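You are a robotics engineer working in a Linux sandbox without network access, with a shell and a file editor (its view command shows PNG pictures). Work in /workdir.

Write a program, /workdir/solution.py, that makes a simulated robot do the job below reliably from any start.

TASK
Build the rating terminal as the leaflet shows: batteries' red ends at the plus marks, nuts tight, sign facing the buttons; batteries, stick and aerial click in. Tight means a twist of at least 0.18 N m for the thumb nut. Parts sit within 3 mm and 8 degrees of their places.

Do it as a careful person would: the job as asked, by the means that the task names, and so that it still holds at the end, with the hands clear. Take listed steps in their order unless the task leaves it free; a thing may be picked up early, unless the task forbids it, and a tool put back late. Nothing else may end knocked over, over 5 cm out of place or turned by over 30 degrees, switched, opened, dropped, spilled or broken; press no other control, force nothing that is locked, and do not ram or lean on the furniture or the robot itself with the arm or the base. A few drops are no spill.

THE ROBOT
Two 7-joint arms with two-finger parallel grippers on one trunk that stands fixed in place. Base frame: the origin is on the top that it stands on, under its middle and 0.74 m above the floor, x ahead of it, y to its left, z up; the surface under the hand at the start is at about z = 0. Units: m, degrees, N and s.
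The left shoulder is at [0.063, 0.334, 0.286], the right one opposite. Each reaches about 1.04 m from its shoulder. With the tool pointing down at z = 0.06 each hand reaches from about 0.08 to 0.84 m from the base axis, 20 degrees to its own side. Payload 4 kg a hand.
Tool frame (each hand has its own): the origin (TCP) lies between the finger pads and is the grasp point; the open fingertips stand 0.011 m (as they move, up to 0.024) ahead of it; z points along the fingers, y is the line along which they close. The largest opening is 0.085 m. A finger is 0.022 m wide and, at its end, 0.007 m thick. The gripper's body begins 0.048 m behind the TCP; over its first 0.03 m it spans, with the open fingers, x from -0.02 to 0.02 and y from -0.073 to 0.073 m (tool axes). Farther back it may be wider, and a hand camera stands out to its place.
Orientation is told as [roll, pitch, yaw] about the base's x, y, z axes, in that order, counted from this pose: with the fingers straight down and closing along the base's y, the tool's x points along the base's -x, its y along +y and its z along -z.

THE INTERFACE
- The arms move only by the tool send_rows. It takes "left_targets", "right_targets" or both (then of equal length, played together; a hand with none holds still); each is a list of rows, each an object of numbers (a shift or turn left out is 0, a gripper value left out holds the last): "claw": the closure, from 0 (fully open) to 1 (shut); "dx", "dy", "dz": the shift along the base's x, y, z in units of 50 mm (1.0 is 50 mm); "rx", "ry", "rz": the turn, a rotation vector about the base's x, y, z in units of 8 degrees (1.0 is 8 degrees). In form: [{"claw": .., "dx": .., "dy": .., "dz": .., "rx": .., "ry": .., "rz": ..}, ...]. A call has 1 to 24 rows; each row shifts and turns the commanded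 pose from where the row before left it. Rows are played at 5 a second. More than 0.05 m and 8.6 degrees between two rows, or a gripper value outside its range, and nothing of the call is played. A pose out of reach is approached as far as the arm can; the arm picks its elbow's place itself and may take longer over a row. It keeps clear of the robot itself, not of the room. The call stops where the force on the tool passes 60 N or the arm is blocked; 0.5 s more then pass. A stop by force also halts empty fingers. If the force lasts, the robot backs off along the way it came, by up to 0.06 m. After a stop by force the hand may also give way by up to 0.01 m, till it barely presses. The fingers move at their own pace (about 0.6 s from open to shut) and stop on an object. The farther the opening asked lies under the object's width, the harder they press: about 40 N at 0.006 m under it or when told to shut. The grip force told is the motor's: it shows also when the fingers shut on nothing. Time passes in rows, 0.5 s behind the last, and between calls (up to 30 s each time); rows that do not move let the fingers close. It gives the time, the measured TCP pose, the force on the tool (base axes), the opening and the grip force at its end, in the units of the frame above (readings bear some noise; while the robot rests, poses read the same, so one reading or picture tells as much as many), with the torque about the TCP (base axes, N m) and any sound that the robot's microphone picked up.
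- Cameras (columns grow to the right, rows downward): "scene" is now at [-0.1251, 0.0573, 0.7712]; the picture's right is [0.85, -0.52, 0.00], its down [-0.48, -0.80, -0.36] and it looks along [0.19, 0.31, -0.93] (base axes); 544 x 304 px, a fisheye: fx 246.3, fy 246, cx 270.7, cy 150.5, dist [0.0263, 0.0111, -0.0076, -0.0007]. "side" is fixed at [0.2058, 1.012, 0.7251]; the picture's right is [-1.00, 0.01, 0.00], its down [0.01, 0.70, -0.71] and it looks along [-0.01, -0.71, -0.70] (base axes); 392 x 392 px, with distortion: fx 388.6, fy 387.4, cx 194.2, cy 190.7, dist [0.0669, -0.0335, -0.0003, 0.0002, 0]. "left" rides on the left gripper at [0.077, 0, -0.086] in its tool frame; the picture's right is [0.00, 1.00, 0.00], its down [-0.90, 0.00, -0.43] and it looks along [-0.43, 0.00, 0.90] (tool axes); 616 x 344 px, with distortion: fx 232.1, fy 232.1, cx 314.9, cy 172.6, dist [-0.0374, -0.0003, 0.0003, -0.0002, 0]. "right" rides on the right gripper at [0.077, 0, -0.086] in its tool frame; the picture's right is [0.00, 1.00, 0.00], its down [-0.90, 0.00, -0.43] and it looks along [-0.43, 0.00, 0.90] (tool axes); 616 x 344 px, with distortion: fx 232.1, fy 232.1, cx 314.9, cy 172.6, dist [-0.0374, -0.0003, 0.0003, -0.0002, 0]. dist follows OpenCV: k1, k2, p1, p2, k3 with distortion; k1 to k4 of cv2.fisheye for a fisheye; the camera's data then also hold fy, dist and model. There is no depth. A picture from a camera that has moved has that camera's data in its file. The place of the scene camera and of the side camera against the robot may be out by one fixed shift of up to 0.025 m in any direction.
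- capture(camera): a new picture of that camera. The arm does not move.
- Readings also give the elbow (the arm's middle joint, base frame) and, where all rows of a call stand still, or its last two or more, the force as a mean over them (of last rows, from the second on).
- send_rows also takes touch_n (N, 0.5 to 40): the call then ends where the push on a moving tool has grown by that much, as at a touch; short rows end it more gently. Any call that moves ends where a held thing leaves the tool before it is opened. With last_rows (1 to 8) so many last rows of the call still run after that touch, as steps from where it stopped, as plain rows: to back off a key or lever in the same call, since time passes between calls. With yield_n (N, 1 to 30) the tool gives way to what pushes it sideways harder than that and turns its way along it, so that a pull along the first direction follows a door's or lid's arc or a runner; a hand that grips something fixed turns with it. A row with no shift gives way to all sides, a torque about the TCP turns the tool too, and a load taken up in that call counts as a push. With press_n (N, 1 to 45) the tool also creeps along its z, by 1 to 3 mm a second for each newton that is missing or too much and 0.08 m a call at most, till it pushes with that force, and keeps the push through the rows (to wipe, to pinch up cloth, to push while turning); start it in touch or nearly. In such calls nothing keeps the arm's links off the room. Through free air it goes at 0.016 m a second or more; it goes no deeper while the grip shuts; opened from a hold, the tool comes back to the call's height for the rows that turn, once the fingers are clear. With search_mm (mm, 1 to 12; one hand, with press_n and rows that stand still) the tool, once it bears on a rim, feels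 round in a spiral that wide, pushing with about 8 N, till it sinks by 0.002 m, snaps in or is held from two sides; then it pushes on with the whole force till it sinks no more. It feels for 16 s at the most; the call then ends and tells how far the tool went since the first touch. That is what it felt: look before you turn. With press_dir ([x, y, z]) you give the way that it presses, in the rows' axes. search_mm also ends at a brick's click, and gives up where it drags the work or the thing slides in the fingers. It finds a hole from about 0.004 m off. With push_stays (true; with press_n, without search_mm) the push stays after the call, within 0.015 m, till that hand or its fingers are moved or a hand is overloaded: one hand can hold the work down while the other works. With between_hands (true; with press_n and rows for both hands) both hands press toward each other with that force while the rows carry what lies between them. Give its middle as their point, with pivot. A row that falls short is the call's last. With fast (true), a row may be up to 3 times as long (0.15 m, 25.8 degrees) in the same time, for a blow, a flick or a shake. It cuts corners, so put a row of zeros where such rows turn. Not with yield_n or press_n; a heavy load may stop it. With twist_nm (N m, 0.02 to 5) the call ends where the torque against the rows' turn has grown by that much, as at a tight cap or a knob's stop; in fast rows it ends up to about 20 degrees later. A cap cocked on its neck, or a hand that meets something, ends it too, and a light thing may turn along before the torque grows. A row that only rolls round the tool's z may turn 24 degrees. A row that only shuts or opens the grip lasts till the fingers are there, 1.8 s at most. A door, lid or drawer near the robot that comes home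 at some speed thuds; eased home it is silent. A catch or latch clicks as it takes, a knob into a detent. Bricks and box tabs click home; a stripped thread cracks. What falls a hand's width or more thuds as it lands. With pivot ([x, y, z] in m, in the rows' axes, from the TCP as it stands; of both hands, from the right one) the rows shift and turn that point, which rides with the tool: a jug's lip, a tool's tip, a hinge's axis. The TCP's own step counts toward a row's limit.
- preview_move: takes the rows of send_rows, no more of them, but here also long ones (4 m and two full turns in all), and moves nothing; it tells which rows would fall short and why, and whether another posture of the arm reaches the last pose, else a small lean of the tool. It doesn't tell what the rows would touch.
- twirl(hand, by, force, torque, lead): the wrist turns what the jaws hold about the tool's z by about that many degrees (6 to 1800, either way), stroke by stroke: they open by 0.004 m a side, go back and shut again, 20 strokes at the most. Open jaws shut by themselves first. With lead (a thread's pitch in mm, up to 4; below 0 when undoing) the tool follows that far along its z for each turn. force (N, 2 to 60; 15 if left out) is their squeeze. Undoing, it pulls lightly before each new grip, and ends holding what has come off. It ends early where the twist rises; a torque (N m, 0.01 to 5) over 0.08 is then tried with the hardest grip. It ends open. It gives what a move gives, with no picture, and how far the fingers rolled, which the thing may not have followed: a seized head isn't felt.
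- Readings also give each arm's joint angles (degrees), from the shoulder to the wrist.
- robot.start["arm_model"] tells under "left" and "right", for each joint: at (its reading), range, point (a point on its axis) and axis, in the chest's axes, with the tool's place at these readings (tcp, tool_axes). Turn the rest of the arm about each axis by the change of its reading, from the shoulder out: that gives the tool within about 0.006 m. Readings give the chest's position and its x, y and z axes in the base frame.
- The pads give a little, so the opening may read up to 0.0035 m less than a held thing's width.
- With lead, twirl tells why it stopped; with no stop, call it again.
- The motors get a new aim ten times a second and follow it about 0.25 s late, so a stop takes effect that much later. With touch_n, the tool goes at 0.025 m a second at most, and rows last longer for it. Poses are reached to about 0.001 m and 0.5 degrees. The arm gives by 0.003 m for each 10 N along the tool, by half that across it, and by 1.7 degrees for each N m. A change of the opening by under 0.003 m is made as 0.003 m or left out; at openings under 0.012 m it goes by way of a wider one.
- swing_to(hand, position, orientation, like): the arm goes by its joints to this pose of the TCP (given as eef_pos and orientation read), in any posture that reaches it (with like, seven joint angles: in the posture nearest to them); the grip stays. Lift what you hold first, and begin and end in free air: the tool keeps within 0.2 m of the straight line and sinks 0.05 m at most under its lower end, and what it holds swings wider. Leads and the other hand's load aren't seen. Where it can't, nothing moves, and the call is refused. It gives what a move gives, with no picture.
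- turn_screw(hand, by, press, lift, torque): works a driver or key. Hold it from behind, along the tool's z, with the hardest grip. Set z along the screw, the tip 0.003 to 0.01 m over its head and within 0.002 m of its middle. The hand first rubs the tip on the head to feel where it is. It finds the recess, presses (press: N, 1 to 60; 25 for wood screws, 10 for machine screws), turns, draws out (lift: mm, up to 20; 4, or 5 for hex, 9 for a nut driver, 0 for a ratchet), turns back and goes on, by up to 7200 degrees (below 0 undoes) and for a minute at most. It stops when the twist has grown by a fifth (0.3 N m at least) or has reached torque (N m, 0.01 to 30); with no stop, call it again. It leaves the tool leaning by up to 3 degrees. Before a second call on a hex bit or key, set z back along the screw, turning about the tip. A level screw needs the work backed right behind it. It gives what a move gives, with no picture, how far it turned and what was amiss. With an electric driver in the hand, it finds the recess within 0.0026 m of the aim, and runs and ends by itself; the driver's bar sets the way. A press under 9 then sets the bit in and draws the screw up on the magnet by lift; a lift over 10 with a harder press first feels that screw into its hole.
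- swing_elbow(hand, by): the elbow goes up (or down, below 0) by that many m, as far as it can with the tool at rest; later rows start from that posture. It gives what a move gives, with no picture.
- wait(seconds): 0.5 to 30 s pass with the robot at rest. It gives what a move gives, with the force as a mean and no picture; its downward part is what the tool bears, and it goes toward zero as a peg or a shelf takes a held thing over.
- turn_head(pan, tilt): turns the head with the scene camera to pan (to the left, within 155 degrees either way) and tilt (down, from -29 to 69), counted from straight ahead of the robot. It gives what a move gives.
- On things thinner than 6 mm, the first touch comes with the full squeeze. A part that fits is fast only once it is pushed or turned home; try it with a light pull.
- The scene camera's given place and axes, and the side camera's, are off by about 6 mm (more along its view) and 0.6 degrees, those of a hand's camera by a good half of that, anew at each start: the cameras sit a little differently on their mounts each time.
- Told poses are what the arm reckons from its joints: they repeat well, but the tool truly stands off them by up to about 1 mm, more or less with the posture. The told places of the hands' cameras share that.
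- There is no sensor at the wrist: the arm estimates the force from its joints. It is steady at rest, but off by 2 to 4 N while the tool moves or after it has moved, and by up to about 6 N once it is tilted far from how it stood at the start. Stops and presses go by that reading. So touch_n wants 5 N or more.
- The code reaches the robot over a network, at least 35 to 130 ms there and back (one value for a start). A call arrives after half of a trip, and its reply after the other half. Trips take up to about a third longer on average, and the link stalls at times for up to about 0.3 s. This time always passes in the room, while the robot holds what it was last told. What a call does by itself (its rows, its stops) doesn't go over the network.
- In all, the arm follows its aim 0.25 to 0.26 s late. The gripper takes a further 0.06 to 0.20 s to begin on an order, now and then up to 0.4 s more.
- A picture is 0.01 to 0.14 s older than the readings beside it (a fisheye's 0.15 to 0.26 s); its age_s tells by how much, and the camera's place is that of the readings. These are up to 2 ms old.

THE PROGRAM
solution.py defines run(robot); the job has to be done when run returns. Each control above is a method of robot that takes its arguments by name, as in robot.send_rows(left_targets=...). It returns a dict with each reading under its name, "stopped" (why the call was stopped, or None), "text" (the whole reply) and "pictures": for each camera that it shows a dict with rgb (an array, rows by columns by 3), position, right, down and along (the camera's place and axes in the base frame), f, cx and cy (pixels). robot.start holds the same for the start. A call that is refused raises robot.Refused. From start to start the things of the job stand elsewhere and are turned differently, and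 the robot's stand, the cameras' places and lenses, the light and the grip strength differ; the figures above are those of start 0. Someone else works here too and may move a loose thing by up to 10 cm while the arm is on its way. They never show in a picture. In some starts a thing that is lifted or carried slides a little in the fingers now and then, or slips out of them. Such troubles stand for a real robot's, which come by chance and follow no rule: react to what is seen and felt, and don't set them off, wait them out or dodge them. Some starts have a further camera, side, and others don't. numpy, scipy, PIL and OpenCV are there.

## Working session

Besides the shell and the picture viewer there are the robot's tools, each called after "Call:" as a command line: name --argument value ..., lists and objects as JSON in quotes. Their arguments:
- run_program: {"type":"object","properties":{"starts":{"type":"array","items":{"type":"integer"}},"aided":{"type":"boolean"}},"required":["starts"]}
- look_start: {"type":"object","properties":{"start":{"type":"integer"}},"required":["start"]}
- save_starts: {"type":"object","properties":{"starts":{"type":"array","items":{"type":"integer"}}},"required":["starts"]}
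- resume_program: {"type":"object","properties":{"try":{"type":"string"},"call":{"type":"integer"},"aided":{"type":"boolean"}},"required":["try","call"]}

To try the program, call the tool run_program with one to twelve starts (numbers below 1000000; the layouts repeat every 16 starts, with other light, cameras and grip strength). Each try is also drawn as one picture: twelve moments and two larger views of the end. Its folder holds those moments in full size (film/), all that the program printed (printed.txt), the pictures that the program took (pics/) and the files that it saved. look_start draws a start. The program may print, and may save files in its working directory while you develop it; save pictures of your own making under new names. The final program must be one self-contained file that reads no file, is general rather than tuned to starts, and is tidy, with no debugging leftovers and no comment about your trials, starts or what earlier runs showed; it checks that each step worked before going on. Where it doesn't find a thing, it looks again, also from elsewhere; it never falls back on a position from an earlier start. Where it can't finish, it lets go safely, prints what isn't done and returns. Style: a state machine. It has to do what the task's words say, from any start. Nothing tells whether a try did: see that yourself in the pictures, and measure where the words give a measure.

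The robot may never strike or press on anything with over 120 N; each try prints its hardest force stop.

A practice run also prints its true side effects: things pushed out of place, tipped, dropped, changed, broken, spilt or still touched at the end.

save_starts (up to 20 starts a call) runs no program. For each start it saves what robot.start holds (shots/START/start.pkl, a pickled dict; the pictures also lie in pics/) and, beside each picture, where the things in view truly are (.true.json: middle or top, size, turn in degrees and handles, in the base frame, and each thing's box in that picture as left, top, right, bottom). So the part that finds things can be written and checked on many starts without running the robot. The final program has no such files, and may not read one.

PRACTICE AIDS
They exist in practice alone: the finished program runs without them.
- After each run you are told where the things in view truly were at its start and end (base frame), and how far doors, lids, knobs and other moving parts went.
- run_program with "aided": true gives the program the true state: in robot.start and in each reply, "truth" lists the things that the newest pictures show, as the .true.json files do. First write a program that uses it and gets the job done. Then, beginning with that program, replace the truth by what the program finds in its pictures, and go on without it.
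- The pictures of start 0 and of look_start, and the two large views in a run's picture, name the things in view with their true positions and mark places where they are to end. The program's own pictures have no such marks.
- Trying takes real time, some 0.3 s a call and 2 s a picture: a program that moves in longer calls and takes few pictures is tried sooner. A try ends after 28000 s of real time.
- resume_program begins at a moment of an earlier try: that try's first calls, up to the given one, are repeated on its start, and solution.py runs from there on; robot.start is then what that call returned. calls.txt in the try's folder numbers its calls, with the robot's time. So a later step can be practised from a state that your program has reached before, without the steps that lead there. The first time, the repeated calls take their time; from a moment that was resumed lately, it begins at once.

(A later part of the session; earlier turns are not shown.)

```bash
cd /workdir; wc -l src/*.py; cat src/40_job.py
```

```text
    15 src/00_head.py
   333 src/10_geometry.py
   122 src/15_models.py
   298 src/20_vision.py
   285 src/25_finding.py
   320 src/30_arm.py
   222 src/35_parts.py
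   635 src/40_job.py
  2230 total


# --------------------------------------------------------------------------- the job

PATIENCE = 14  # setbacks allowed for one part
DETOUR = 7.0  # what putting a part down on the way costs, in the measure of a grasp's cost
ASKEW = slack((1.2, 0.4, 2), (1, 2, 2))  # how far a part may sit from where the fingers took it
TURNED = slack((3, 0.6, 3), (4, 12, 4))  # and how far, if it has turned in them
SETTLED = slack((2, 2, 2), (2, 2, 3))
THREAD_TURNS, THREAD_PITCH, TIGHT = 6, 1.0, 0.18  # turns, mm a turn, N m


class Job:
    """The state machine: each state is a method that does one step and gives the next state."""

    def __init__(self, robot):
        self.robot = robot
        readings = dict(robot.start)
        self.left, self.right = self.arms = [Arm(robot, readings, side) for side in ("left", "right")]
        self.left.other, self.right.other = self.right, self.left
        self.case, self.tray = Thing("case", CASE_FINDER), Thing("tray", TRAY_FINDER)
        self.parts = parts_list(self.case)
        self.board, self.plate = (thing for thing in self.parts if isinstance(thing.finder, Flat))
        self.things = [self.tray, self.case] + self.parts
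        self.table = np.ones(GRID.shape[:2], bool)
        self.right_end = min(-0.39, self.right.pose[1, 3] - 0.085, self.right.read("elbow")[1] - 0.06)
        self.set_parking()
        self.leaflet, self.rest = None, []
        self.views, self.arm, self.failed = [], self.right, None
        self.part = self.move = self.goal = self.held = None
        self.misfits = 0

    # ---- what is where

    @property
    def furniture(self):
        return [(TRUNK, np.eye(4)), (WALL, shift(0, self.right_end, 0))] + ([] if self.leaflet is None else [(LEAFLET, self.leaflet)])

    def bodies(self, *without):
        return self.furniture + [(thing.shape, thing.pose) for thing in self.things if thing.pose is not None and thing not in without]

    def seat(self, thing):
        return self.case.pose @ thing.seat

    def set_case(self, pose):
        self.case.pose = level(*pose[:2, 3], 0, yaw_of(pose))
        for thing in self.parts:
            if thing.fitted:
                thing.pose = self.seat(thing)

    def see_table(self):
        """Moves the wall on the right back as far as the latest views show the table."""
        right_end, left_end = table_ends(Evidence(self.views, self.furniture[:1]))
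        self.right_end = min(self.right_end, right_end)
        self.set_parking()
        self.table = (GRID[..., 1] > self.right_end + 0.01) & (GRID[..., 1] < left_end - 0.01)

    def on_seat(self, thing):
        """Whether a part that is not yet fitted stands in or on its seat."""
        offset = thing.centre - carry(self.seat(thing), thing.shape.middle)
        return length(offset[:2]) < 4 * MM and offset[2] < thing.kind.depth + 2 * MM

    def unfastened(self):
        """The small parts that only rest in their seats and have not been inspected since they were fitted."""
        return [thing for thing in self.parts if thing.fitted and isinstance(thing.finder, Small)
                and not (thing.inspected or thing.kind.clicks or thing.kind.screws)]

    def accept(self, thing):
        thing.fitted, thing.inspected, thing.pose, self.failed = True, False, self.seat(thing), None
        return self.choose

    def look(self):
        view = self.arm.look()
        view.side, view.in_the_way = self.arm.side, self.arm.other.bodies
        return view

    def search(self, thing, where):
        """Looks for a thing in the latest views: at its place in the tray, if it has one, and then anywhere."""
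        evidence = Evidence(self.views, self.bodies(thing))
        if thing.home is not None and self.tray.pose is not None:
            home = self.tray.pose @ thing.home
            pose, merit = thing.finder.confirm(evidence.around(carry(home, thing.shape.middle)), [(home, 1)])
            if merit > 0.35:
                return pose
        return thing.finder.find(evidence, where)

    def find_large(self, *things):
        """Looks for the things afresh, one after the other."""
        for thing in things:
            thing.pose = None
        for thing in things:
            thing.pose = self.search(thing, self.table)

    def relocate(self, thing):
        """Finds a loose part again in the latest views, where it was or near there."""
        thing.last_seen = thing.centre
        thing.pose = thing.finder.near(Evidence(self.views, self.bodies(thing)), thing.pose)
        if thing.pose is None:
            thing.pose = self.search(thing, self.table & (lengths(GRID[..., :2] - thing.last_seen[:2]) < 0.14 + thing.shape.reach))

    def spare_room(self, pose):
        """How much room a hand has to spare for turning the present nut, with the case at this pose."""
        stud = shift(*(pose @ self.part.seat)[:2, 3], 0)
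        spans = np.array([arm.postures([pointing(stud[:3, 3] + 0.068 * EZ, 0)])[0] for arm in self.arms])
        reach = np.minimum(spans - 0.245, 0.722 - spans).max()
        return reach if reach < 0 else clearance([stud], TURNING_HAND, self.furniture, reach)

    def holding(self):
        width = self.move.hold.width
        return max(width - 4 * MM, 1.2 * MM) < self.arm.width < width + 7 * MM

    def see_held(self, view, leeway):
        """Measures how the part sits in the fingers."""
        if not self.holding():
            raise Setback(f"the {self.part.name} is not in the hand")
        pinch = view.tool @ shift(0, 0, fingertip(self.arm.width) - 6 * MM)
        shape, others = self.part.shape, self.bodies(self.part)
        pose, quality = refit([view], shape, view.tool @ self.held, others, leeway, pinch)
        if quality < 0.65:
            turned, better = refit([view], shape, view.tool @ self.held, others, TURNED, pinch)
            evidence = Evidence([view], others)
            if better > max(quality + 0.15, 0.7) and evidence.cover(shape, turned)[1] >= evidence.cover(shape, pose)[1]:
                pose, quality = turned, better
        if quality > 0.45:
            self.held = inverse(view.tool) @ pose

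    def in_place(self, thing):
        """Whether the latest views show a part at its seat. The face plate hides the case, so it is given more leeway."""
        seat, leeway, others = self.seat(thing), 6 * MM, self.bodies(thing)
        if thing is not self.plate:
            seat, leeway = self.see_case(self.views, thing.guide, self.bodies(thing.guide)) @ thing.seat, 2.8 * MM
        pose, quality = refit(self.views, thing.shape, seat, others, SETTLED)
        if isinstance(thing.finder, Small):
            quality += 0.1 + 0.25 * max(Evidence([view], others).cover(thing.shape, pose)[0] for view in self.views)
        if thing.kind is SIGN_KIND:
            pose = thing.finder.righted(Evidence(self.views, others), pose)
        meant = carry(seat, thing.shape.corners)
        misses = (carry(pose, thing.shape.corners) - meant)[meant[:, 2] < meant[:, 2].min() + 0.025]
        near = lengths(misses[:, :2]).max() < leeway and np.abs(misses[:, 2]).max() < 2.8 * MM and apart(pose, seat)[1] < 7
        return near and quality > 0.58

    def checked(self, thing):
        """Whether the latest views, or else closer ones, show a part at its seat."""
        if self.views and self.in_place(thing):
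            return True
        self.look_over(thing.centre, 0.13)
        return bool(self.views) and self.in_place(thing)

    def see_case(self, views, guide, others):
        """Measures where the case is, by the guide; gives its pose as these views have it."""
        pose, quality = refit(views, guide.shape, guide.pose, others, slack((3, 3, 0.5), (0.2, 0.2, 1.5)))
        if quality < 0.4:
            self.case.last_seen = self.case.centre
            raise Setback("the case is not where it was")
        pose = pose if guide is self.case else pose @ inverse(guide.seat)
        self.set_case(pose)
        return pose

    # ---- moving about

    def set_parking(self):
        self.left.parking = pointing((0.24, 0.66, 0.33), 240)
        self.right.parking = pointing((0.46, max(-0.36, self.right_end + 0.26), 0.33), 190)

    def park(self, arm):
        self.arm = arm
        if apart(arm.aim, arm.parking)[0] > 0.02:
            self.go(arm.parking)

    def use(self, arm):
        """Makes an arm the one at work, and takes the other out of its way."""
        self.park(arm.other)
        self.arm = arm

    def go(self, goal, onward=()):
        """Takes the hand to the goal with what it holds."""
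        load, carried = np.zeros((0, 4)), []
        if self.held is not None:
            load, carried = self.part.shape.balls(12 * MM), [self.part]
            load[:, :3] = carry(self.held, load[:, :3])
        arm, bodies = self.arm, self.bodies(*carried) + self.arm.other.bodies
        try:
            arm.travel(goal, bodies, load, onward)
        except NoWay:
            if np.abs(arm.read("joint angles"))[[2, 4]].max() < 60:
                raise
            arm.untangle(arm.parking)
            arm.travel(goal, bodies, load, onward)

    def go_to_any(self, poses):
        """Takes the hand to the first of the poses that it reaches with ease; tells whether there was one."""
        strains, balls = self.arm.strain(poses), hand_balls(round(self.arm.width, 3))
        easiest = (poses[k] for k in np.argsort(strains.round(1), kind="stable") if strains[k] < np.inf)
        for pose in itertools.islice((pose for pose in easiest if clearance([pose], balls, self.bodies(), 0.02) >= 0.02), 4):
            with contextlib.suppress(NoWay):
                self.go(pose)
                return True
        return False

    def view_from(self, point, far, bearing):
        """A picture of a point, with the hand about that far from it and turned by about bearing from the arm's line."""
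        away = unit((point - self.arm.shoulder) * (1, 1, 0))
        yaw = np.degrees(np.arctan2(away[1], away[0])) + 180 + bearing
        poses = [moved(pointing(point, yaw + turned, pitch) @ shift(0.02, 0, -far - more), out * away)
                 for turned in (0, 30, -30) for more in (0, 0.04) for pitch in (0, -15, 15) for out in (0, -0.05, 0.05, -0.1, 0.1)]
        return [self.look()] if self.go_to_any(poses) else []

    def look_over(self, point, far):
        """Two pictures of a point from different sides."""
        if self.held is None:
            poses = [pointing(point + far * EZ, yaw) for yaw in range(0, 360, 45)]
            self.use(min(self.arms, key=lambda arm: min(arm.strain(poses).min(), 9) + 0.5 * (arm is not self.arm)))
        twist = np.random.uniform(-30, 30)
        self.views = [view for bearing in (-45, 45) for view in self.view_from(point, far, bearing + twist)]
        for view in self.views:
            view.in_the_way = view.in_the_way + ([] if self.held is None else [(self.part.shape, view.tool @ self.held)])

    def look_everywhere(self, stray):
        """Pictures of the whole table from both hands; the places they are taken from stray by up to that much."""
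        self.views = []
        for arm, places in ((self.right, [(0.33, 0.06), (0.2, -0.02), (0.33, -0.12), (0.33, -0.34)]),
                            (self.left, [(0.33, 0.66), (0.33, 0.45), (0.33, 0.24), (0.18, 0.16)])):
            self.use(arm)
            arm.grip(FULL_OPENING)
            for place in places:
                if arm is self.right and self.part is None:
                    self.see_table()
                x, y = np.array(place) + np.random.uniform(-stray, stray, 2)
                spot, yaw = (x, max(y, self.right_end + 0.26), 0.3), 180 + np.random.uniform(-stray, stray) * 700
                if self.go_to_any([pointing(spot, yaw, pitch) for pitch in (12, 0, 25)][:3 if stray else 1]):
                    self.views.append(self.look())

    def placing(self, height):
        """The tool's pose that has the held part that high above its goal."""
        return moved(self.goal @ self.move.place.spin @ inverse(self.held), height * EZ)

    def short(self):
        """How far the held part stands above its goal."""
        return self.arm.pose[2, 3] - self.placing(0)[2, 3]

    def plan(self):
        """The part's next move: to its seat, or to a place from where that is easier."""
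        thing = self.part
        bodies, whim = self.bodies(thing), 0.7 * thing.tries
        kind, arms, source = thing.kind, self.arms, None
        if self.held is None:
            source = Grasps(kind, thing.pose, arms, bodies, whim, self.on_seat(thing))
        else:
            hold = Hold(inverse(self.held), self.move.hold.width, 0)
            kind, arms = dataclasses.replace(kind, holds=[hold], in_hand=True), [self.arm]
        move = best_move(source, Grasps(kind, self.seat(thing), arms, bodies, whim, True)) if self.misfits < 3 else None
        limit = np.inf if move is None else move.cost - DETOUR
        if limit > 1:
            target = Grasps(thing.kind, self.seat(thing), self.arms, bodies, whim, True)
            for pose in resting_places(kind, bodies + self.rest, self.table, thing.centre):
                first = best_move(source, Grasps(kind, pose, arms, bodies, whim), limit)
                if first is not None:
                    second = best_move(Grasps(thing.kind, pose, self.arms, bodies, whim), target, limit - first.cost)
                    cost = first.cost + (second.cost if second else 100 - angle(pose[:3, 2], thing.pose[:3, 2]) / 3)
                    if cost < limit:
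                        move, limit = first, cost
        if move is None and self.held is not None:
            raised = (moved(pose, 0.015 * EZ) for pose in resting_places(kind, bodies + self.rest, self.table, thing.centre))
            move = next(filter(None, (best_move(None, Grasps(kind, pose, arms, bodies, whim)) for pose in raised)), None)
        if move is None:
            if self.held is None:
                thing.lose()
            raise Setback(f"no grasp takes the {thing.name} further")
        return move

    def plan_drag(self):
        """The move of the face plate that takes the case to where the present nut can be turned."""
        plate, whim = self.plate, 0.7 * self.part.tries
        others = self.bodies(self.case, *(thing for thing in self.parts if thing.fitted))
        source = Grasps(PLATE_KIND, plate.pose, self.arms, others, whim)
        for room in (0.02, 0.01):
            for goal in itertools.islice(drags(self.case.pose, others + self.rest, lambda pose: self.spare_room(pose) > room), 20):
                move = best_move(source, Grasps(PLATE_KIND, goal @ plate.seat, self.arms, others, whim), 8)
                if move is not None:
                    return move
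        raise Setback("there is no room to turn the thumb nut")
< truncated lines 292-329 >
...elf.furniture)
            if quality < 0.6:
                raise Setback(f"the {arm.side} camera's place was not found")
            if arm is self.left:
                self.set_case(pose)
            arm.offset = arm.offset + self.case.pose[:3, 3] - pose[:3, 3]
            for view in self.views + views:
                if view.side == arm.side:
                    view.mount, view.offset = arm.mount, arm.offset
        self.read_marks(views)
        return self.find_parts

    def read_marks(self, views):
        """Turns each battery's seat so that its red end lies at the bay's plus mark."""
        spots = np.array([(x, y, 0) for x in range(-3, 4) for y in range(-3, 4)]) * MM
        for battery in self.parts[:len(BAYS)]:
            redness = 0
            for side, view in itertools.product(SIDES, views):
                pixels = view.project(carry(self.case.pose, spots + (battery.seat[0, 3] + side * MARK_X * MM, MARK_Y * MM, FLOOR * MM)))
                colours = view.sample(pixels[None])[0]
                redness += side * np.clip(colours[:, 0] - colours[:, 1], 0, None) @ view.inside(pixels, 1)
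            battery.seat = frame(turn(EY, np.copysign(90, redness))[:3, :3], battery.seat[:3, 3])

    def find_parts(self):
        """Finds everything else in the survey's views, now that the cameras' places are known."""
        self.find_large(self.tray, self.board, self.plate)
        for thing in (self.tray, self.board, self.plate):
            if thing.pose is None and self.case.tries < 3:
                raise Setback(f"the {thing.name} was not found")
        if self.board.pose is not None and self.plate.pose is not None:
            self.rest = [(PLATE_REST, self.board.pose @ turn(EZ, 180 * ((inverse(self.board.pose) @ self.plate.pose)[1, 3] < 0)))]
        for thing in sorted(self.parts, key=lambda thing: (thing.home is None, "button" not in thing.name)):
            if thing.pose is None:
                thing.pose = self.search(thing, self.table)
            if thing.pose is None and thing.home is not None and self.tray.pose is not None:
                thing.last_seen = carry(self.tray.pose @ thing.home, thing.shape.middle)
        return self.choose

    # ---- the states: one part after the other

    def choose(self):
        self.part = next((thing for thing in self.parts if not thing.fitted), None)
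        self.misfits = 0
        if self.part is None:
            return self.inspect if self.unfastened() else self.finish
        if self.part.tries > PATIENCE:
            return self.finish
        if self.part.kind.screws and self.spare_room(self.case.pose) < 0.006:
            return self.drag_case
        if self.part is self.plate and self.unfastened():
            return self.inspect
        return self.seek if self.part.pose is None else self.approach

    def drag_case(self):
        """Drags the case by the block on its face plate to where a hand can stand upright over the next stud."""
        plate, (arm, hold, grasp, _, goal, _) = self.plate, self.plan_drag()
        self.part.tries += 1
        self.use(arm)
        arm.grip(grasp.opening)
        self.go(backed(grasp.tool, HOVER), [grasp.tool, goal @ hold.tool])
        self.see_case([self.look()], plate, self.bodies(plate))
        self.reach_for(plate.pose @ hold.tool, plate.name)
        arm.grip(0)
        arm.play([pose @ hold.tool for pose in between(plate.pose, goal, 5 * MM, 2)], touch_n=25)
        self.set_case(arm.pose @ inverse(plate.seat @ hold.tool))
        arm.grip(grasp.opening)
        arm.line(backed(arm.aim, HOVER), 0.02)
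        self.see_case([self.look()] + self.view_from(plate.centre, 0.14, 0), plate, self.bodies(plate))
        return self.choose

    def seek(self):
        """Looks for a part that is missing: around where it was, and failing that all over the table."""
        thing = self.part
        spot, thing.last_seen = thing.last_seen, None
        if spot is None:
            self.look_everywhere(0.05)
            tray = self.search(self.tray, self.table) if self.views else None
            self.tray.pose = self.tray.pose if tray is None else tray
        else:
            self.look_over(spot * (1, 1, 0), 0.22)
        thing.pose = self.search(thing, self.table) if self.views else None
        if thing.pose is None:
            raise Setback(f"the {thing.name} was not found")
        return self.approach

    def approach(self):
        """Looks at the part from beside and from above its grasp, until the grasp holds good."""
        thing, self.move = self.part, self.plan()
        for _ in range(3):
            grasp, centre = self.move.pick, thing.centre
            self.use(self.move.arm)
            self.arm.grip(max(grasp.opening, 0.04))
            asides = [backed(grasp.tool, 0.1) @ shift(x, side * y, 0) for x, y in ((0, 0.08), (-0.03, 0.05)) for side in SIDES]
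            self.views = [self.look()] if self.go_to_any(asides) else []
            self.go(backed(grasp.tool, HOVER))
            self.views.append(self.look())
            for other in self.parts:
                if other is thing or (thing.tries and not other.fitted and other.pose is not None and length(other.centre - centre) < 0.1):
                    self.relocate(other)
            if thing.pose is None:
                return self.seek
            self.move = self.plan()
            if length(thing.centre - centre) < 0.02 and self.move.arm is self.arm:
                break
        if self.on_seat(thing) and angle(thing.pose[:3, 2], self.seat(thing)[:3, 2]) < 12:
            if thing.kind.clicks and not isinstance(self.failed, Stuck):
                return self.push_home
            if not (thing.kind.clicks or thing.kind.screws) and self.in_place(thing):
                return self.accept(thing)
        return self.pick

    def pick(self):
        thing, grasp = self.part, self.move.pick
        self.use(self.move.arm)
        arm = self.arm
        arm.grip(grasp.opening)
        self.reach_for(grasp.tool, thing.name)
        if thing.kind.screws and self.on_seat(thing):
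            self.unscrew()
        arm.grip(0)
        if arm.width > self.move.hold.width + 1.6 * MM:
            arm.grip(arm.width + 6 * MM)
            raise Setback(f"the fingers did not take the {thing.name} squarely")
        self.held = inverse(self.move.hold.tool)
        self.see_held(self.look(), slack((2.5, 0.4, 0.5), (1, 1, 2)))
        arm.line(moved(arm.aim, 0.02 * EZ), 7 * MM)
        arm.line(moved(arm.aim, 0.03 * EZ))
        return self.bring

    def unscrew(self):
        for _ in range(5):
            self.arm.twirl(-900, THREAD_PITCH, 0.7)
            if self.holding():
                return
        raise Setback("the thumb nut does not come off")

    def bring(self):
        """Carries the part to just above its seat, or above a resting place."""
        view = self.look()
        self.see_held(view, ASKEW)
        self.part.pose = view.tool @ self.held
        self.move = self.plan()
        self.goal = self.move.goal
        self.go(self.placing(self.part.kind.depth + 0.025), [self.placing(0)])
        return self.align if np.allclose(self.goal, self.seat(self.part)) else self.set_down

    def set_down(self):
        self.part.tries += 1
        self.see_held(self.look(), ASKEW)
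        self.arm.line(self.placing(0.018))
        self.arm.feel(self.placing(-0.02), 2 * MM, 6)
        self.let_go(self.move.place.opening)
        return self.choose

    def align(self):
        """Lines the part up with its seat, both seen in the same picture."""
        thing = self.part
        for height in (9 * MM, 3 * MM, 3 * MM):
            view = self.look()
            self.see_held(view, ASKEW)
            if self.misfits >= 3:
                raise Setback(f"the {thing.name} sits badly in the hand")
            others = self.bodies(thing, thing.guide) + [(thing.shape, view.tool @ self.held)]
            self.goal = self.see_case([view], thing.guide, others) @ thing.seat
            pose = self.placing(thing.kind.depth + height)
            aside = length((pose - self.arm.aim)[:2, 3])
            if aside > 4 * MM:
                self.arm.line(moved(pose, max(0, self.arm.aim[2, 3] - pose[2, 3]) * EZ))
            self.arm.line(pose, 8 * MM)
            if height < 5 * MM and aside < MM:
                break
        return self.insert

    def insert(self):
        """Lowers the part into its seat, feeling for the way in where it bears on the rim."""
        arm, thing, kind = self.arm, self.part, self.part.kind
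        arm.clicked = False
        arm.feel(self.placing(-4 * MM), 1.5 * MM, 6)
        if self.short() > kind.entered - 1.5 * MM:
            arm.press(7, 3)
        rim = self.short()
        if rim > kind.entered and kind is not BATTERY_KIND:
            arm.press(10, 3, search_mm=3.5)
        if kind.clicks:
            arm.press_to_click()
        arm.ease()
        highest = np.clip(rim - 3 * MM, kind.entered, kind.entered + 3 * MM)
        if not arm.clicked and not (2.5 if kind.screws else -5) * MM < self.short() < highest:
            self.misfits += 1
            if kind is STICK_KIND and self.misfits == 2:
                thing.seat = thing.seat @ turn(EZ, 180)
            if kind.screws:
                arm.play(between(arm.aim, moved(arm.aim @ turn(EZ, -45), 0.3 * MM * EZ)))  # in case it has caught the thread
            raise Setback(f"the {thing.name} did not go in")
        return self.tighten if kind.screws else self.release

    def push_home(self):
        """Presses a part that stands in its seat the rest of the way, with the shut fingertips on its top."""
        thing, arm = self.part, self.arm
        seated = np.r_[thing.centre[:2], carry(self.seat(thing), thing.shape.corners)[:, 2].max() + fingertip(0)]
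        if not self.go_to_any([pointing(seated + 0.04 * EZ, yaw) for yaw in range(0, 360, 30)]):
            raise NoWay(f"the top of the {thing.name} is out of reach")
        arm.grip(0)
        arm.clicked = False
        touched = arm.feel(moved(arm.aim, -0.044 * EZ), 2 * MM, 6)
        if touched:
            arm.press_to_click()
        down = touched and abs(arm.pose[2, 3] - seated[2]) < 1.5 * MM
        arm.line(moved(arm.aim, HOVER * EZ), 0.02)
        if not (arm.clicked or down):
            raise Stuck(f"the {thing.name} does not click in")
        return self.accept(thing)

    def tighten(self):
        """Runs the nut down its stud, and turns it on until it bears the twist."""
        arm, nut, width = self.arm, self.part, self.move.hold.width
        nut.pose, self.held = arm.pose @ self.held, None
        arm.grip(width + 9 * MM)
        height = self.goal[2, 3] + (THREAD_TURNS * THREAD_PITCH - 3) * MM + fingertip(width)
        arm.line(pointing((*nut.centre[:2], height), heading(arm.pose)[0]))
        turns = 0
        for _ in range(6):
            rolled, stopped = arm.twirl(360 * np.clip(THREAD_TURNS + 0.3 - turns, 0.6, 2.5), THREAD_PITCH, 1.4 * TIGHT)
            turns += rolled / 360
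            if stopped:
                break
        if not stopped or turns < THREAD_TURNS - 2 or not any(arm.wrench(5) > 1.7 * TIGHT for _ in range(8)):
            raise Setback("the thumb nut did not get tight")
        self.accept(nut)
        arm.untangle(arm.parking)
        return self.choose

    def let_go(self, opening):
        self.part.pose, self.held = self.arm.pose @ self.held, None
        self.arm.grip(opening)
        self.arm.line(backed(self.arm.aim, HOVER), 0.02)

    def release(self):
        """Lets go, and looks whether the part sits in its place."""
        thing = self.part
        self.let_go(self.move.place.opening)
        if thing.kind.clicks:
            return self.accept(thing) if self.arm.clicked else self.approach
        self.views = [self.look()]
        if not self.checked(thing):
            raise Setback(f"the {thing.name} is not in its place")
        return self.accept(thing)

    def inspect(self):
        """Looks from the front whether the parts that only rest in their seats are still there."""
        self.look_over(carry(self.case.pose, (0, -0.06, 0.03)), 0.17)
        for thing in self.unfastened():
            thing.inspected = True
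            if not self.checked(thing):
                thing.lose()
        return self.choose

    # ---- the states: setbacks and the end

    def recover(self):
        """Gets the hand clear after a setback, and takes the work up again."""
        arm, thing = self.arm, self.part
        arm.ease()
        if self.held is not None:
            arm.take(self.robot.wait(seconds=1))
            if not self.holding():
                thing.pose, thing.last_seen, self.held = None, arm.pose[:3, 3], None
                arm.grip(arm.width + 8 * MM)
        if arm.pose[2, 3] < 0.16:
            arm.play(between(arm.aim, backed(arm.aim, 0.04), 0.01))
        if isinstance(self.failed, NoWay):
            with contextlib.suppress(self.robot.Refused):
                arm.untangle(arm.parking)
        if thing is None:
            return self.survey
        if self.case.last_seen is not None:
            return self.find_case
        return self.choose if self.held is None else self.bring

    def find_case(self):
        """Looks for the case around where it was, by its face plate once that is on."""
        self.look_over(self.case.last_seen, 0.22)
        guide = self.plate if self.plate.fitted else self.case
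        loose = [(thing.shape, thing.pose) for thing in self.things
                 if thing.pose is not None and not thing.fitted and thing not in (self.case, self.part)]
        pose = guide.finder.find(Evidence(self.views, self.furniture + loose), self.table) if self.views else None
        if pose is None:
            raise Setback("the case was not found")
        self.set_case(pose)
        self.case.last_seen = None
        return self.choose if self.held is None else self.bring

    def finish(self):
        """Puts down what is still held, takes the hands clear and tells what is not done."""
        with contextlib.suppress(Setback, self.robot.Refused):
            if self.held is not None:
                self.arm.feel(moved(self.arm.aim, -self.arm.aim[2, 3] * EZ), 5 * MM, 6)
                self.let_go(self.arm.width + 8 * MM)
            for arm in (self.arm, self.arm.other):
                self.park(arm)
        undone = [thing.name for thing in self.parts if not thing.fitted]
        print(f"Not done: {', '.join(undone)} ({self.failed})." if undone else "The terminal is built.")

    def step(self, state):
        try:
            return state()
        except (Setback, self.robot.Refused) as setback:
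            self.failed, thing = setback, self.part or self.case
            thing.tries += 1
            return self.recover if thing.tries <= PATIENCE else self.finish


def run(robot):
    job = Job(robot)
    state = job.rise
    while state is not None:
        state = job.step(state)
```

```bash
cd /workdir; cat src/35_parts.py
```

```text
# --------------------------------------------------------------------------- the parts and how to hold them

HOVER = 0.055
ROUND = [turn(EZ, degrees) for degrees in range(0, 360, 15)]
PITCHES = (0, -15, 15, -30, 30, -45, 45)

Hold = collections.namedtuple("Hold", "tool width cost")
Grasp = collections.namedtuple("Grasp", "tool spin opening cost")
Move = collections.namedtuple("Move", "arm hold pick place goal cost")


@dataclasses.dataclass
class Kind:
    """What is known of a sort of part."""

    finder: object
    holds: list
    spins: list  # the turns that leave it as it was
    rests: list  # the attitudes in which it may be put down on the way
    depth: float  # how far it goes down from the rim of its seat
    entered: float = 3.5 * MM  # it has found its way in when it stands less than this above its seat
    clicks: bool = False
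    screws: bool = False
    in_hand: bool = False  # its only hold is the one that it was measured to be in


def holds(point, width, depths, azimuths=(0,), side=0, pitches=PITCHES, cost=0.0, across=3.0):
    """Tool poses in a part's frame that grip it at point, coming from above or turned by `side` about the closing axis.

    The fingers' foremost corner passes the point by one of the depths, and sideways by at least `across`; sizes are in mm.
    """
    found = []
    for azimuth, pitch, (rank, depth) in itertools.product(azimuths, pitches, enumerate(depths)):
        lean = np.sign(pitch)
        corner = pointing(np.multiply(point, MM), azimuth, side) @ shift(-lean * max(across, 11 - 0.3 * abs(pitch)) * MM, 0, depth * MM)
        tool = corner @ turn(EY, pitch) @ shift(lean * 11 * MM, 0, -fingertip(width * MM))
        found.append(Hold(tool, width * MM, cost + 0.8 * rank + (pitch / 45) ** 2))
    return found


def crosswise(point, width, depth, azimuths=(0,)):
    """The holds that come square to a part's length, to move it while it lies."""
    return [hold for side in SIDES for hold in holds(point, width, [depth], azimuths, 90 * side, [0], cost=2)]


def endwise(width, depth, cost):
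    """The hold that closes on the two ends of a round part."""
    return [hold._replace(tool=turn(EX, 90) @ hold.tool) for hold in holds((0, 0, 0), width, [depth], (0, 180), pitches=[0], cost=cost)]


def all_ways(attitude):
    return [spin @ attitude for spin in ROUND[::2]]


def button_kind(paint):
    finder = Small(button_shape(paint), [(EX, 0, 1, 7), (EX, 0, 0.97), (EX, 14, 0.92), (EX, 27, 0.95), (EX, 101, 0.92), (EX, 180, 0.92)])
    grips = holds((0, 0, 19), 28, (7, 3)) + holds((0, 0, 8.5), 34.4, (6,), side=180, cost=1)
    return Kind(finder, grips, ROUND, ROUND[:1] + all_ways(turn(EX, 101)), 7 * MM)


LYING = [(EX, 90, 0.94), (EX, -90, 0.94)]
LAID = all_ways(turn(EX, 90)) + all_ways(turn(EX, -90))
STICK_HOME, AERIAL_HOME, SIGN_HOME = shift(-0.09, 0.075, 0.004), shift(0.09, 0.075, 0.012), shift(0, 0.085, 0.012)
TRAY_FINDER = Flat(TRAY, "grey", [0], slack((6, 6, 0.3), (0.1, 0.1, 3)),
                   contents=[(STICK, STICK_HOME), (AERIAL, AERIAL_HOME), (SIGN, SIGN_HOME)])
CASE_FINDER = Flat(CASE, "grey", [0], slack((6, 6, 0.3), (0.1, 0.1, 3)))
BOARD_KIND = Kind(Flat(BOARD, "green", [0.014, 0], slack((6, 6, 2), (2, 1, 3)), BUTTON_PITCH * MM),
                  [hold for azimuth in range(0, 180, 30) for hold in holds((0, 0, 8), 17.8, [3.5], [azimuth], cost=abs(azimuth - 90) / 45)],
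                  ROUND[::12], ROUND[:12:2], 9.6 * MM)
PLATE_KIND = Kind(Flat(PLATE, "white", [0.014, PLATE_SEAT * MM, 0], slack((6, 6, 2), (3, 3, 3))),
                  holds((0, BLOCK_Y, 13), 18, [6.5], (0, 180)), ROUND[:1], ROUND[::2], 18 * MM)
BATTERY_KIND = Kind(Small(BATTERY, [(EX, 90, 1), (EX, 73, 0.95), (EX, 107, 0.95), (EX, 0, 0.94), (EX, 180, 0.94)]),
                    holds((0, 0, 0), 14, (5.5, 3.5), side=90) + holds((0, 0, 0), 14, (5.5, 3.5), side=-90) + endwise(49, 5.5, 4),
                    ROUND, LAID[:12], 7 * MM, 4.8 * MM, clicks=True)
NUT_KIND = Kind(Small(NUT, [(EX, 0, 1), (EX, 20, 0.94), (EX, 90, 0.95), (EX, 180, 0.92)]),
                holds((0, 0, 0), 25.6, (5, 2)) + crosswise((0, 0, 2.4), 25.6, 7) + endwise(14, 5, 2)
                + holds((0, 0, 2.4), 25.6, [2.5], side=180, cost=1),
                ROUND, ROUND[:1] + LAID[:12], 10 * MM, 8.1 * MM, screws=True)
STICK_KIND = Kind(Small(STICK, [(EX, 0, 1, 8)] + LYING + [(EY, 90, 0.92), (EY, -90, 0.92)]),
                  holds((0, 0, 32), 8.6, (12, 7), (0, 180)) + holds((0, 0, 32), 17.4, (12, 3), (90, 270), cost=0.5)
                  + crosswise((0, 0, 25), 8.6, 6, (0, 180)) + crosswise((0, 0, 25), 17.4, 3, (90, 270)),
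                  ROUND[:1], LAID, 7.2 * MM, 5.2 * MM, clicks=True)
AERIAL_KIND = Kind(Small(AERIAL, [(EX, 0, 1), (EX, 90, 0.95)]), holds((0, 0, 21), 12.6, (9, 4.5)) + crosswise((0, 0, 18), 12.6, 5),
                   ROUND, ROUND[:1] + LAID[:12], 7 * MM, 4.5 * MM, clicks=True)
SIGN_KIND = Kind(Printed(SIGN, [(EX, 0, 1, 15)] + LYING),
                 holds((0, 0, 63), 4, [12], (0, 180)) + holds((0, 0, 42), 70, [0], (90, 270), pitches=(-45, 45), cost=2, across=1.6)
                 + crosswise((0, 0, 38), 70, 1.6, (90, 270)),
                 ROUND[:1], LAID, 14 * MM)


class Thing:
    """Something on the table. A part also has its seat in the case's frame, and a guide to find the seat by."""

    def __init__(self, name, finder, kind=None, guide=None, seat=None, home=None):
        self.name, self.finder, self.shape = name, finder, finder.shape
        self.kind, self.guide, self.seat, self.home = kind, guide, seat, home
        self.pose = self.last_seen = None
        self.fitted, self.inspected, self.tries = False, False, 0

    @property
    def centre(self):
        return carry(self.pose, self.shape.middle)

    def lose(self):
        """Marks it as something that has to be looked for, around where it was."""
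        self.last_seen, self.pose, self.fitted = self.centre, None, False


def part(name, kind, guide, x, y, z, attitude=np.eye(4), home=None):
    return Thing(name, kind.finder, kind, guide, shift(x * MM, y * MM, z * MM) @ attitude, home)


def parts_list(case):
    """The parts in the leaflet's order."""
    board = part("switch board", BOARD_KIND, case, 0, BUTTON_Y, RAILS)
    plate = part("face plate", PLATE_KIND, case, 0, 0, PLATE_SEAT)
    top = PLATE_SEAT + PLATE_TOP
    return ([part("battery", BATTERY_KIND, case, x, BAY_Y, 19, turn(EY, 90)) for x in BAYS] + [board]
            + [part(f"{colour} button", button_kind(PAINTS[colour]), board, (k - 2) * BUTTON_PITCH, BUTTON_Y, RAILS + 5)
               for k, colour in enumerate(BUTTON_COLOURS)] + [plate]
            + [part("thumb nut", NUT_KIND, plate, side * STUD_X, STUD_Y, top + 7) for side in SIDES]
            + [part("memory stick", STICK_KIND, plate, -SOCKET_X, BLOCK_Y, top + 5.2, home=STICK_HOME),
               part("aerial", AERIAL_KIND, plate, SOCKET_X, BLOCK_Y, top + 4, home=AERIAL_HOME),
               part("sign", SIGN_KIND, plate, 0, BLOCK_Y, top + 2, home=SIGN_HOME)])


def backed(tool, height):
    """The tool's pose drawn up by height, along the faces of its pads."""
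    return moved(tool, height * unit(EZ - tool[2, 1] * tool[:3, 1]))


class Grasps:
    """The best grasp of a part at one pose, for each arm and hold. At its seat the hand should stand more upright."""

    def __init__(self, kind, pose, arms, bodies, whim, at_seat=False):
        self.kind, self.pose, self.bodies = kind, pose, bodies
        self.tools = pose @ np.array(kind.spins)[None] @ np.array([hold.tool for hold in kind.holds])[:, None]
        tools = self.tools.reshape(-1, 4, 4)
        lifted = tools + (shift(0, 0, HOVER) - np.eye(4))
        tilt, lean = np.degrees(np.arccos(np.clip(-tools[:, 2, 2], -1, 1))), np.degrees(np.arcsin(np.abs(tools[:, 2, 1]).clip(0, 1)))
        steepest = 7 if at_seat and kind.screws else 56
        awkward = np.where((tilt < steepest) & (lean < 16), (2.5 if at_seat else 1) * (tilt / 30) ** 2 + (lean / 8) ** 2, np.inf)
        self.least, self.settled = {}, {}
        for arm in arms:
            turned = (arm.postures(tools)[2] / 180) ** 2
            costs = awkward + 2 * arm.strain(tools) + arm.strain(lifted) + arm.crowded(tools) + 0.5 * turned
            costs += whim * np.random.random(len(tools))
            self.least[arm] = costs.reshape(self.tools.shape[:2])

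    def crowding(self, tool, width, opening):
        """What it costs that the hand comes near other things on its way down."""
        wide, shut = hand_balls(round(opening, 4)), hand_balls(round(width + 0.6 * MM, 4))
        itself = [(self.kind.finder.shape, self.pose)]
        if not self.kind.in_hand and clearance([backed(tool, h) for h in (0, 0.01, 0.025)], wide, itself, MM) < 0:
            return np.inf
        nearest = min(clearance([tool], balls, self.bodies, MM) for balls in (wide, shut))
        if nearest < -3 * MM:
            return np.inf
        room = clearance([backed(tool, h) for h in (0.004, 0.014, 0.03, HOVER)], wide, self.bodies, 5 * MM)
        return np.inf if room < -3 * MM else (4 + 3 * (0.5 - nearest / MM)) * (nearest < 0.5 * MM) + ((5 - room / MM) / 2.5) ** 2

    def best(self, arm, index):
        if (arm, index) not in self.settled:
            width, costs = self.kind.holds[index].width, self.least[arm][index]
            best = Grasp(None, None, None, np.inf)
            for k, (margin, extra) in itertools.product(np.argsort(costs), ((12 * MM, 0), (6 * MM, 0.7))):
                if costs[k] + extra < best.cost:
                    cost = costs[k] + extra + self.crowding(self.tools[index, k], width, width + margin)
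                    if cost < best.cost:
                        best = Grasp(self.tools[index, k], self.kind.spins[k], width + margin, cost)
            self.settled[arm, index] = best
        return self.settled[arm, index]


def best_move(source, target, limit=np.inf):
    """The cheapest way to take a part in one grip from the source (None: it is in the hand) to the target, or None."""
    ends = [target] + [source] * (source is not None)
    options = [(hold.cost + sum(end.least[arm][index].min() for end in ends), arm, index, hold)
               for arm in target.least for index, hold in enumerate(target.kind.holds)]
    move = None
    for bound, arm, index, hold in sorted(options, key=lambda option: option[0]):
        if bound >= limit:
            break
        grasps = [end.best(arm, index) for end in ends]
        cost = hold.cost + sum(grasp.cost for grasp in grasps)
        if cost < limit:
            move, limit = Move(arm, hold, grasps[-1], grasps[0], target.pose, cost), cost
    return move


def drags(start, bodies, suits):
    """Poses that suit the case and that it can be dragged to without nearing the bodies, the nearest first."""
    def gaps(pose):
        return np.array([shape.gap(carry(inverse(T) @ pose, FOOTPRINT)).min() for shape, T in bodies])

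    allowed, steps = np.minimum(0.015, gaps(start) - MM), np.arange(-12, 13) * 0.011
    for x, y, yaw in sorted(itertools.product(steps, steps, (0, -13, 13, -26, 26, -45, 45, -70, 70)),
                            key=lambda drag: (np.hypot(*drag[:2]) / 0.05) ** 3 + abs(drag[2] / 30) ** 3):
        goal = moved(start @ turn(EZ, yaw), (x, y, 0))
        if suits(goal) and all((gaps(pose) > allowed).all() for pose in between(start, goal, 0.01, 4)[::-1]):
            yield goal


def resting_places(kind, bodies, table, near):
    """For each of a part's rests: poses on the bare table with room around them, some near a point and some between the arms."""
    plan = GRID[::3, ::3]
    eye = np.array([0.3, 0.1, 30.0])
    bare = (cast(bodies, eye, unit(plan.reshape(-1, 3) - eye))[2] < 0).reshape(plan.shape[:2]) & table[::3, ::3]
    room = cv2.distanceTransform(np.pad(bare & (plan[..., 0] > 0.05), 1).astype(np.uint8), cv2.DIST_L2, 5)[1:-1, 1:-1] * 3 * CELL
    shape = kind.finder.shape
    for attitude in kind.rests:
        outline = carry(attitude, shape.corners - shape.middle)
        footprint = np.zeros((31, 31), np.uint8)
        cv2.fillConvexPoly(footprint, cv2.convexHull(np.round(outline[:, 1::-1] / (3 * CELL) + 15).astype(np.int32)), 1)
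        margin = cv2.erode(room, footprint)
        for wish in (near, (0.33, 0.0), (0.3, 0.3)):
            merit = np.where(margin > 0.02, 3 * np.minimum(margin, 0.07) - lengths(plan[..., :2] - wish[:2]), -np.inf)
            if merit.max() > -np.inf:
                spot = plan[np.unravel_index(merit.argmax(), merit.shape)]
                yield moved(attitude, spot - carry(attitude, shape.middle) - outline[:, 2].min() * EZ)
```

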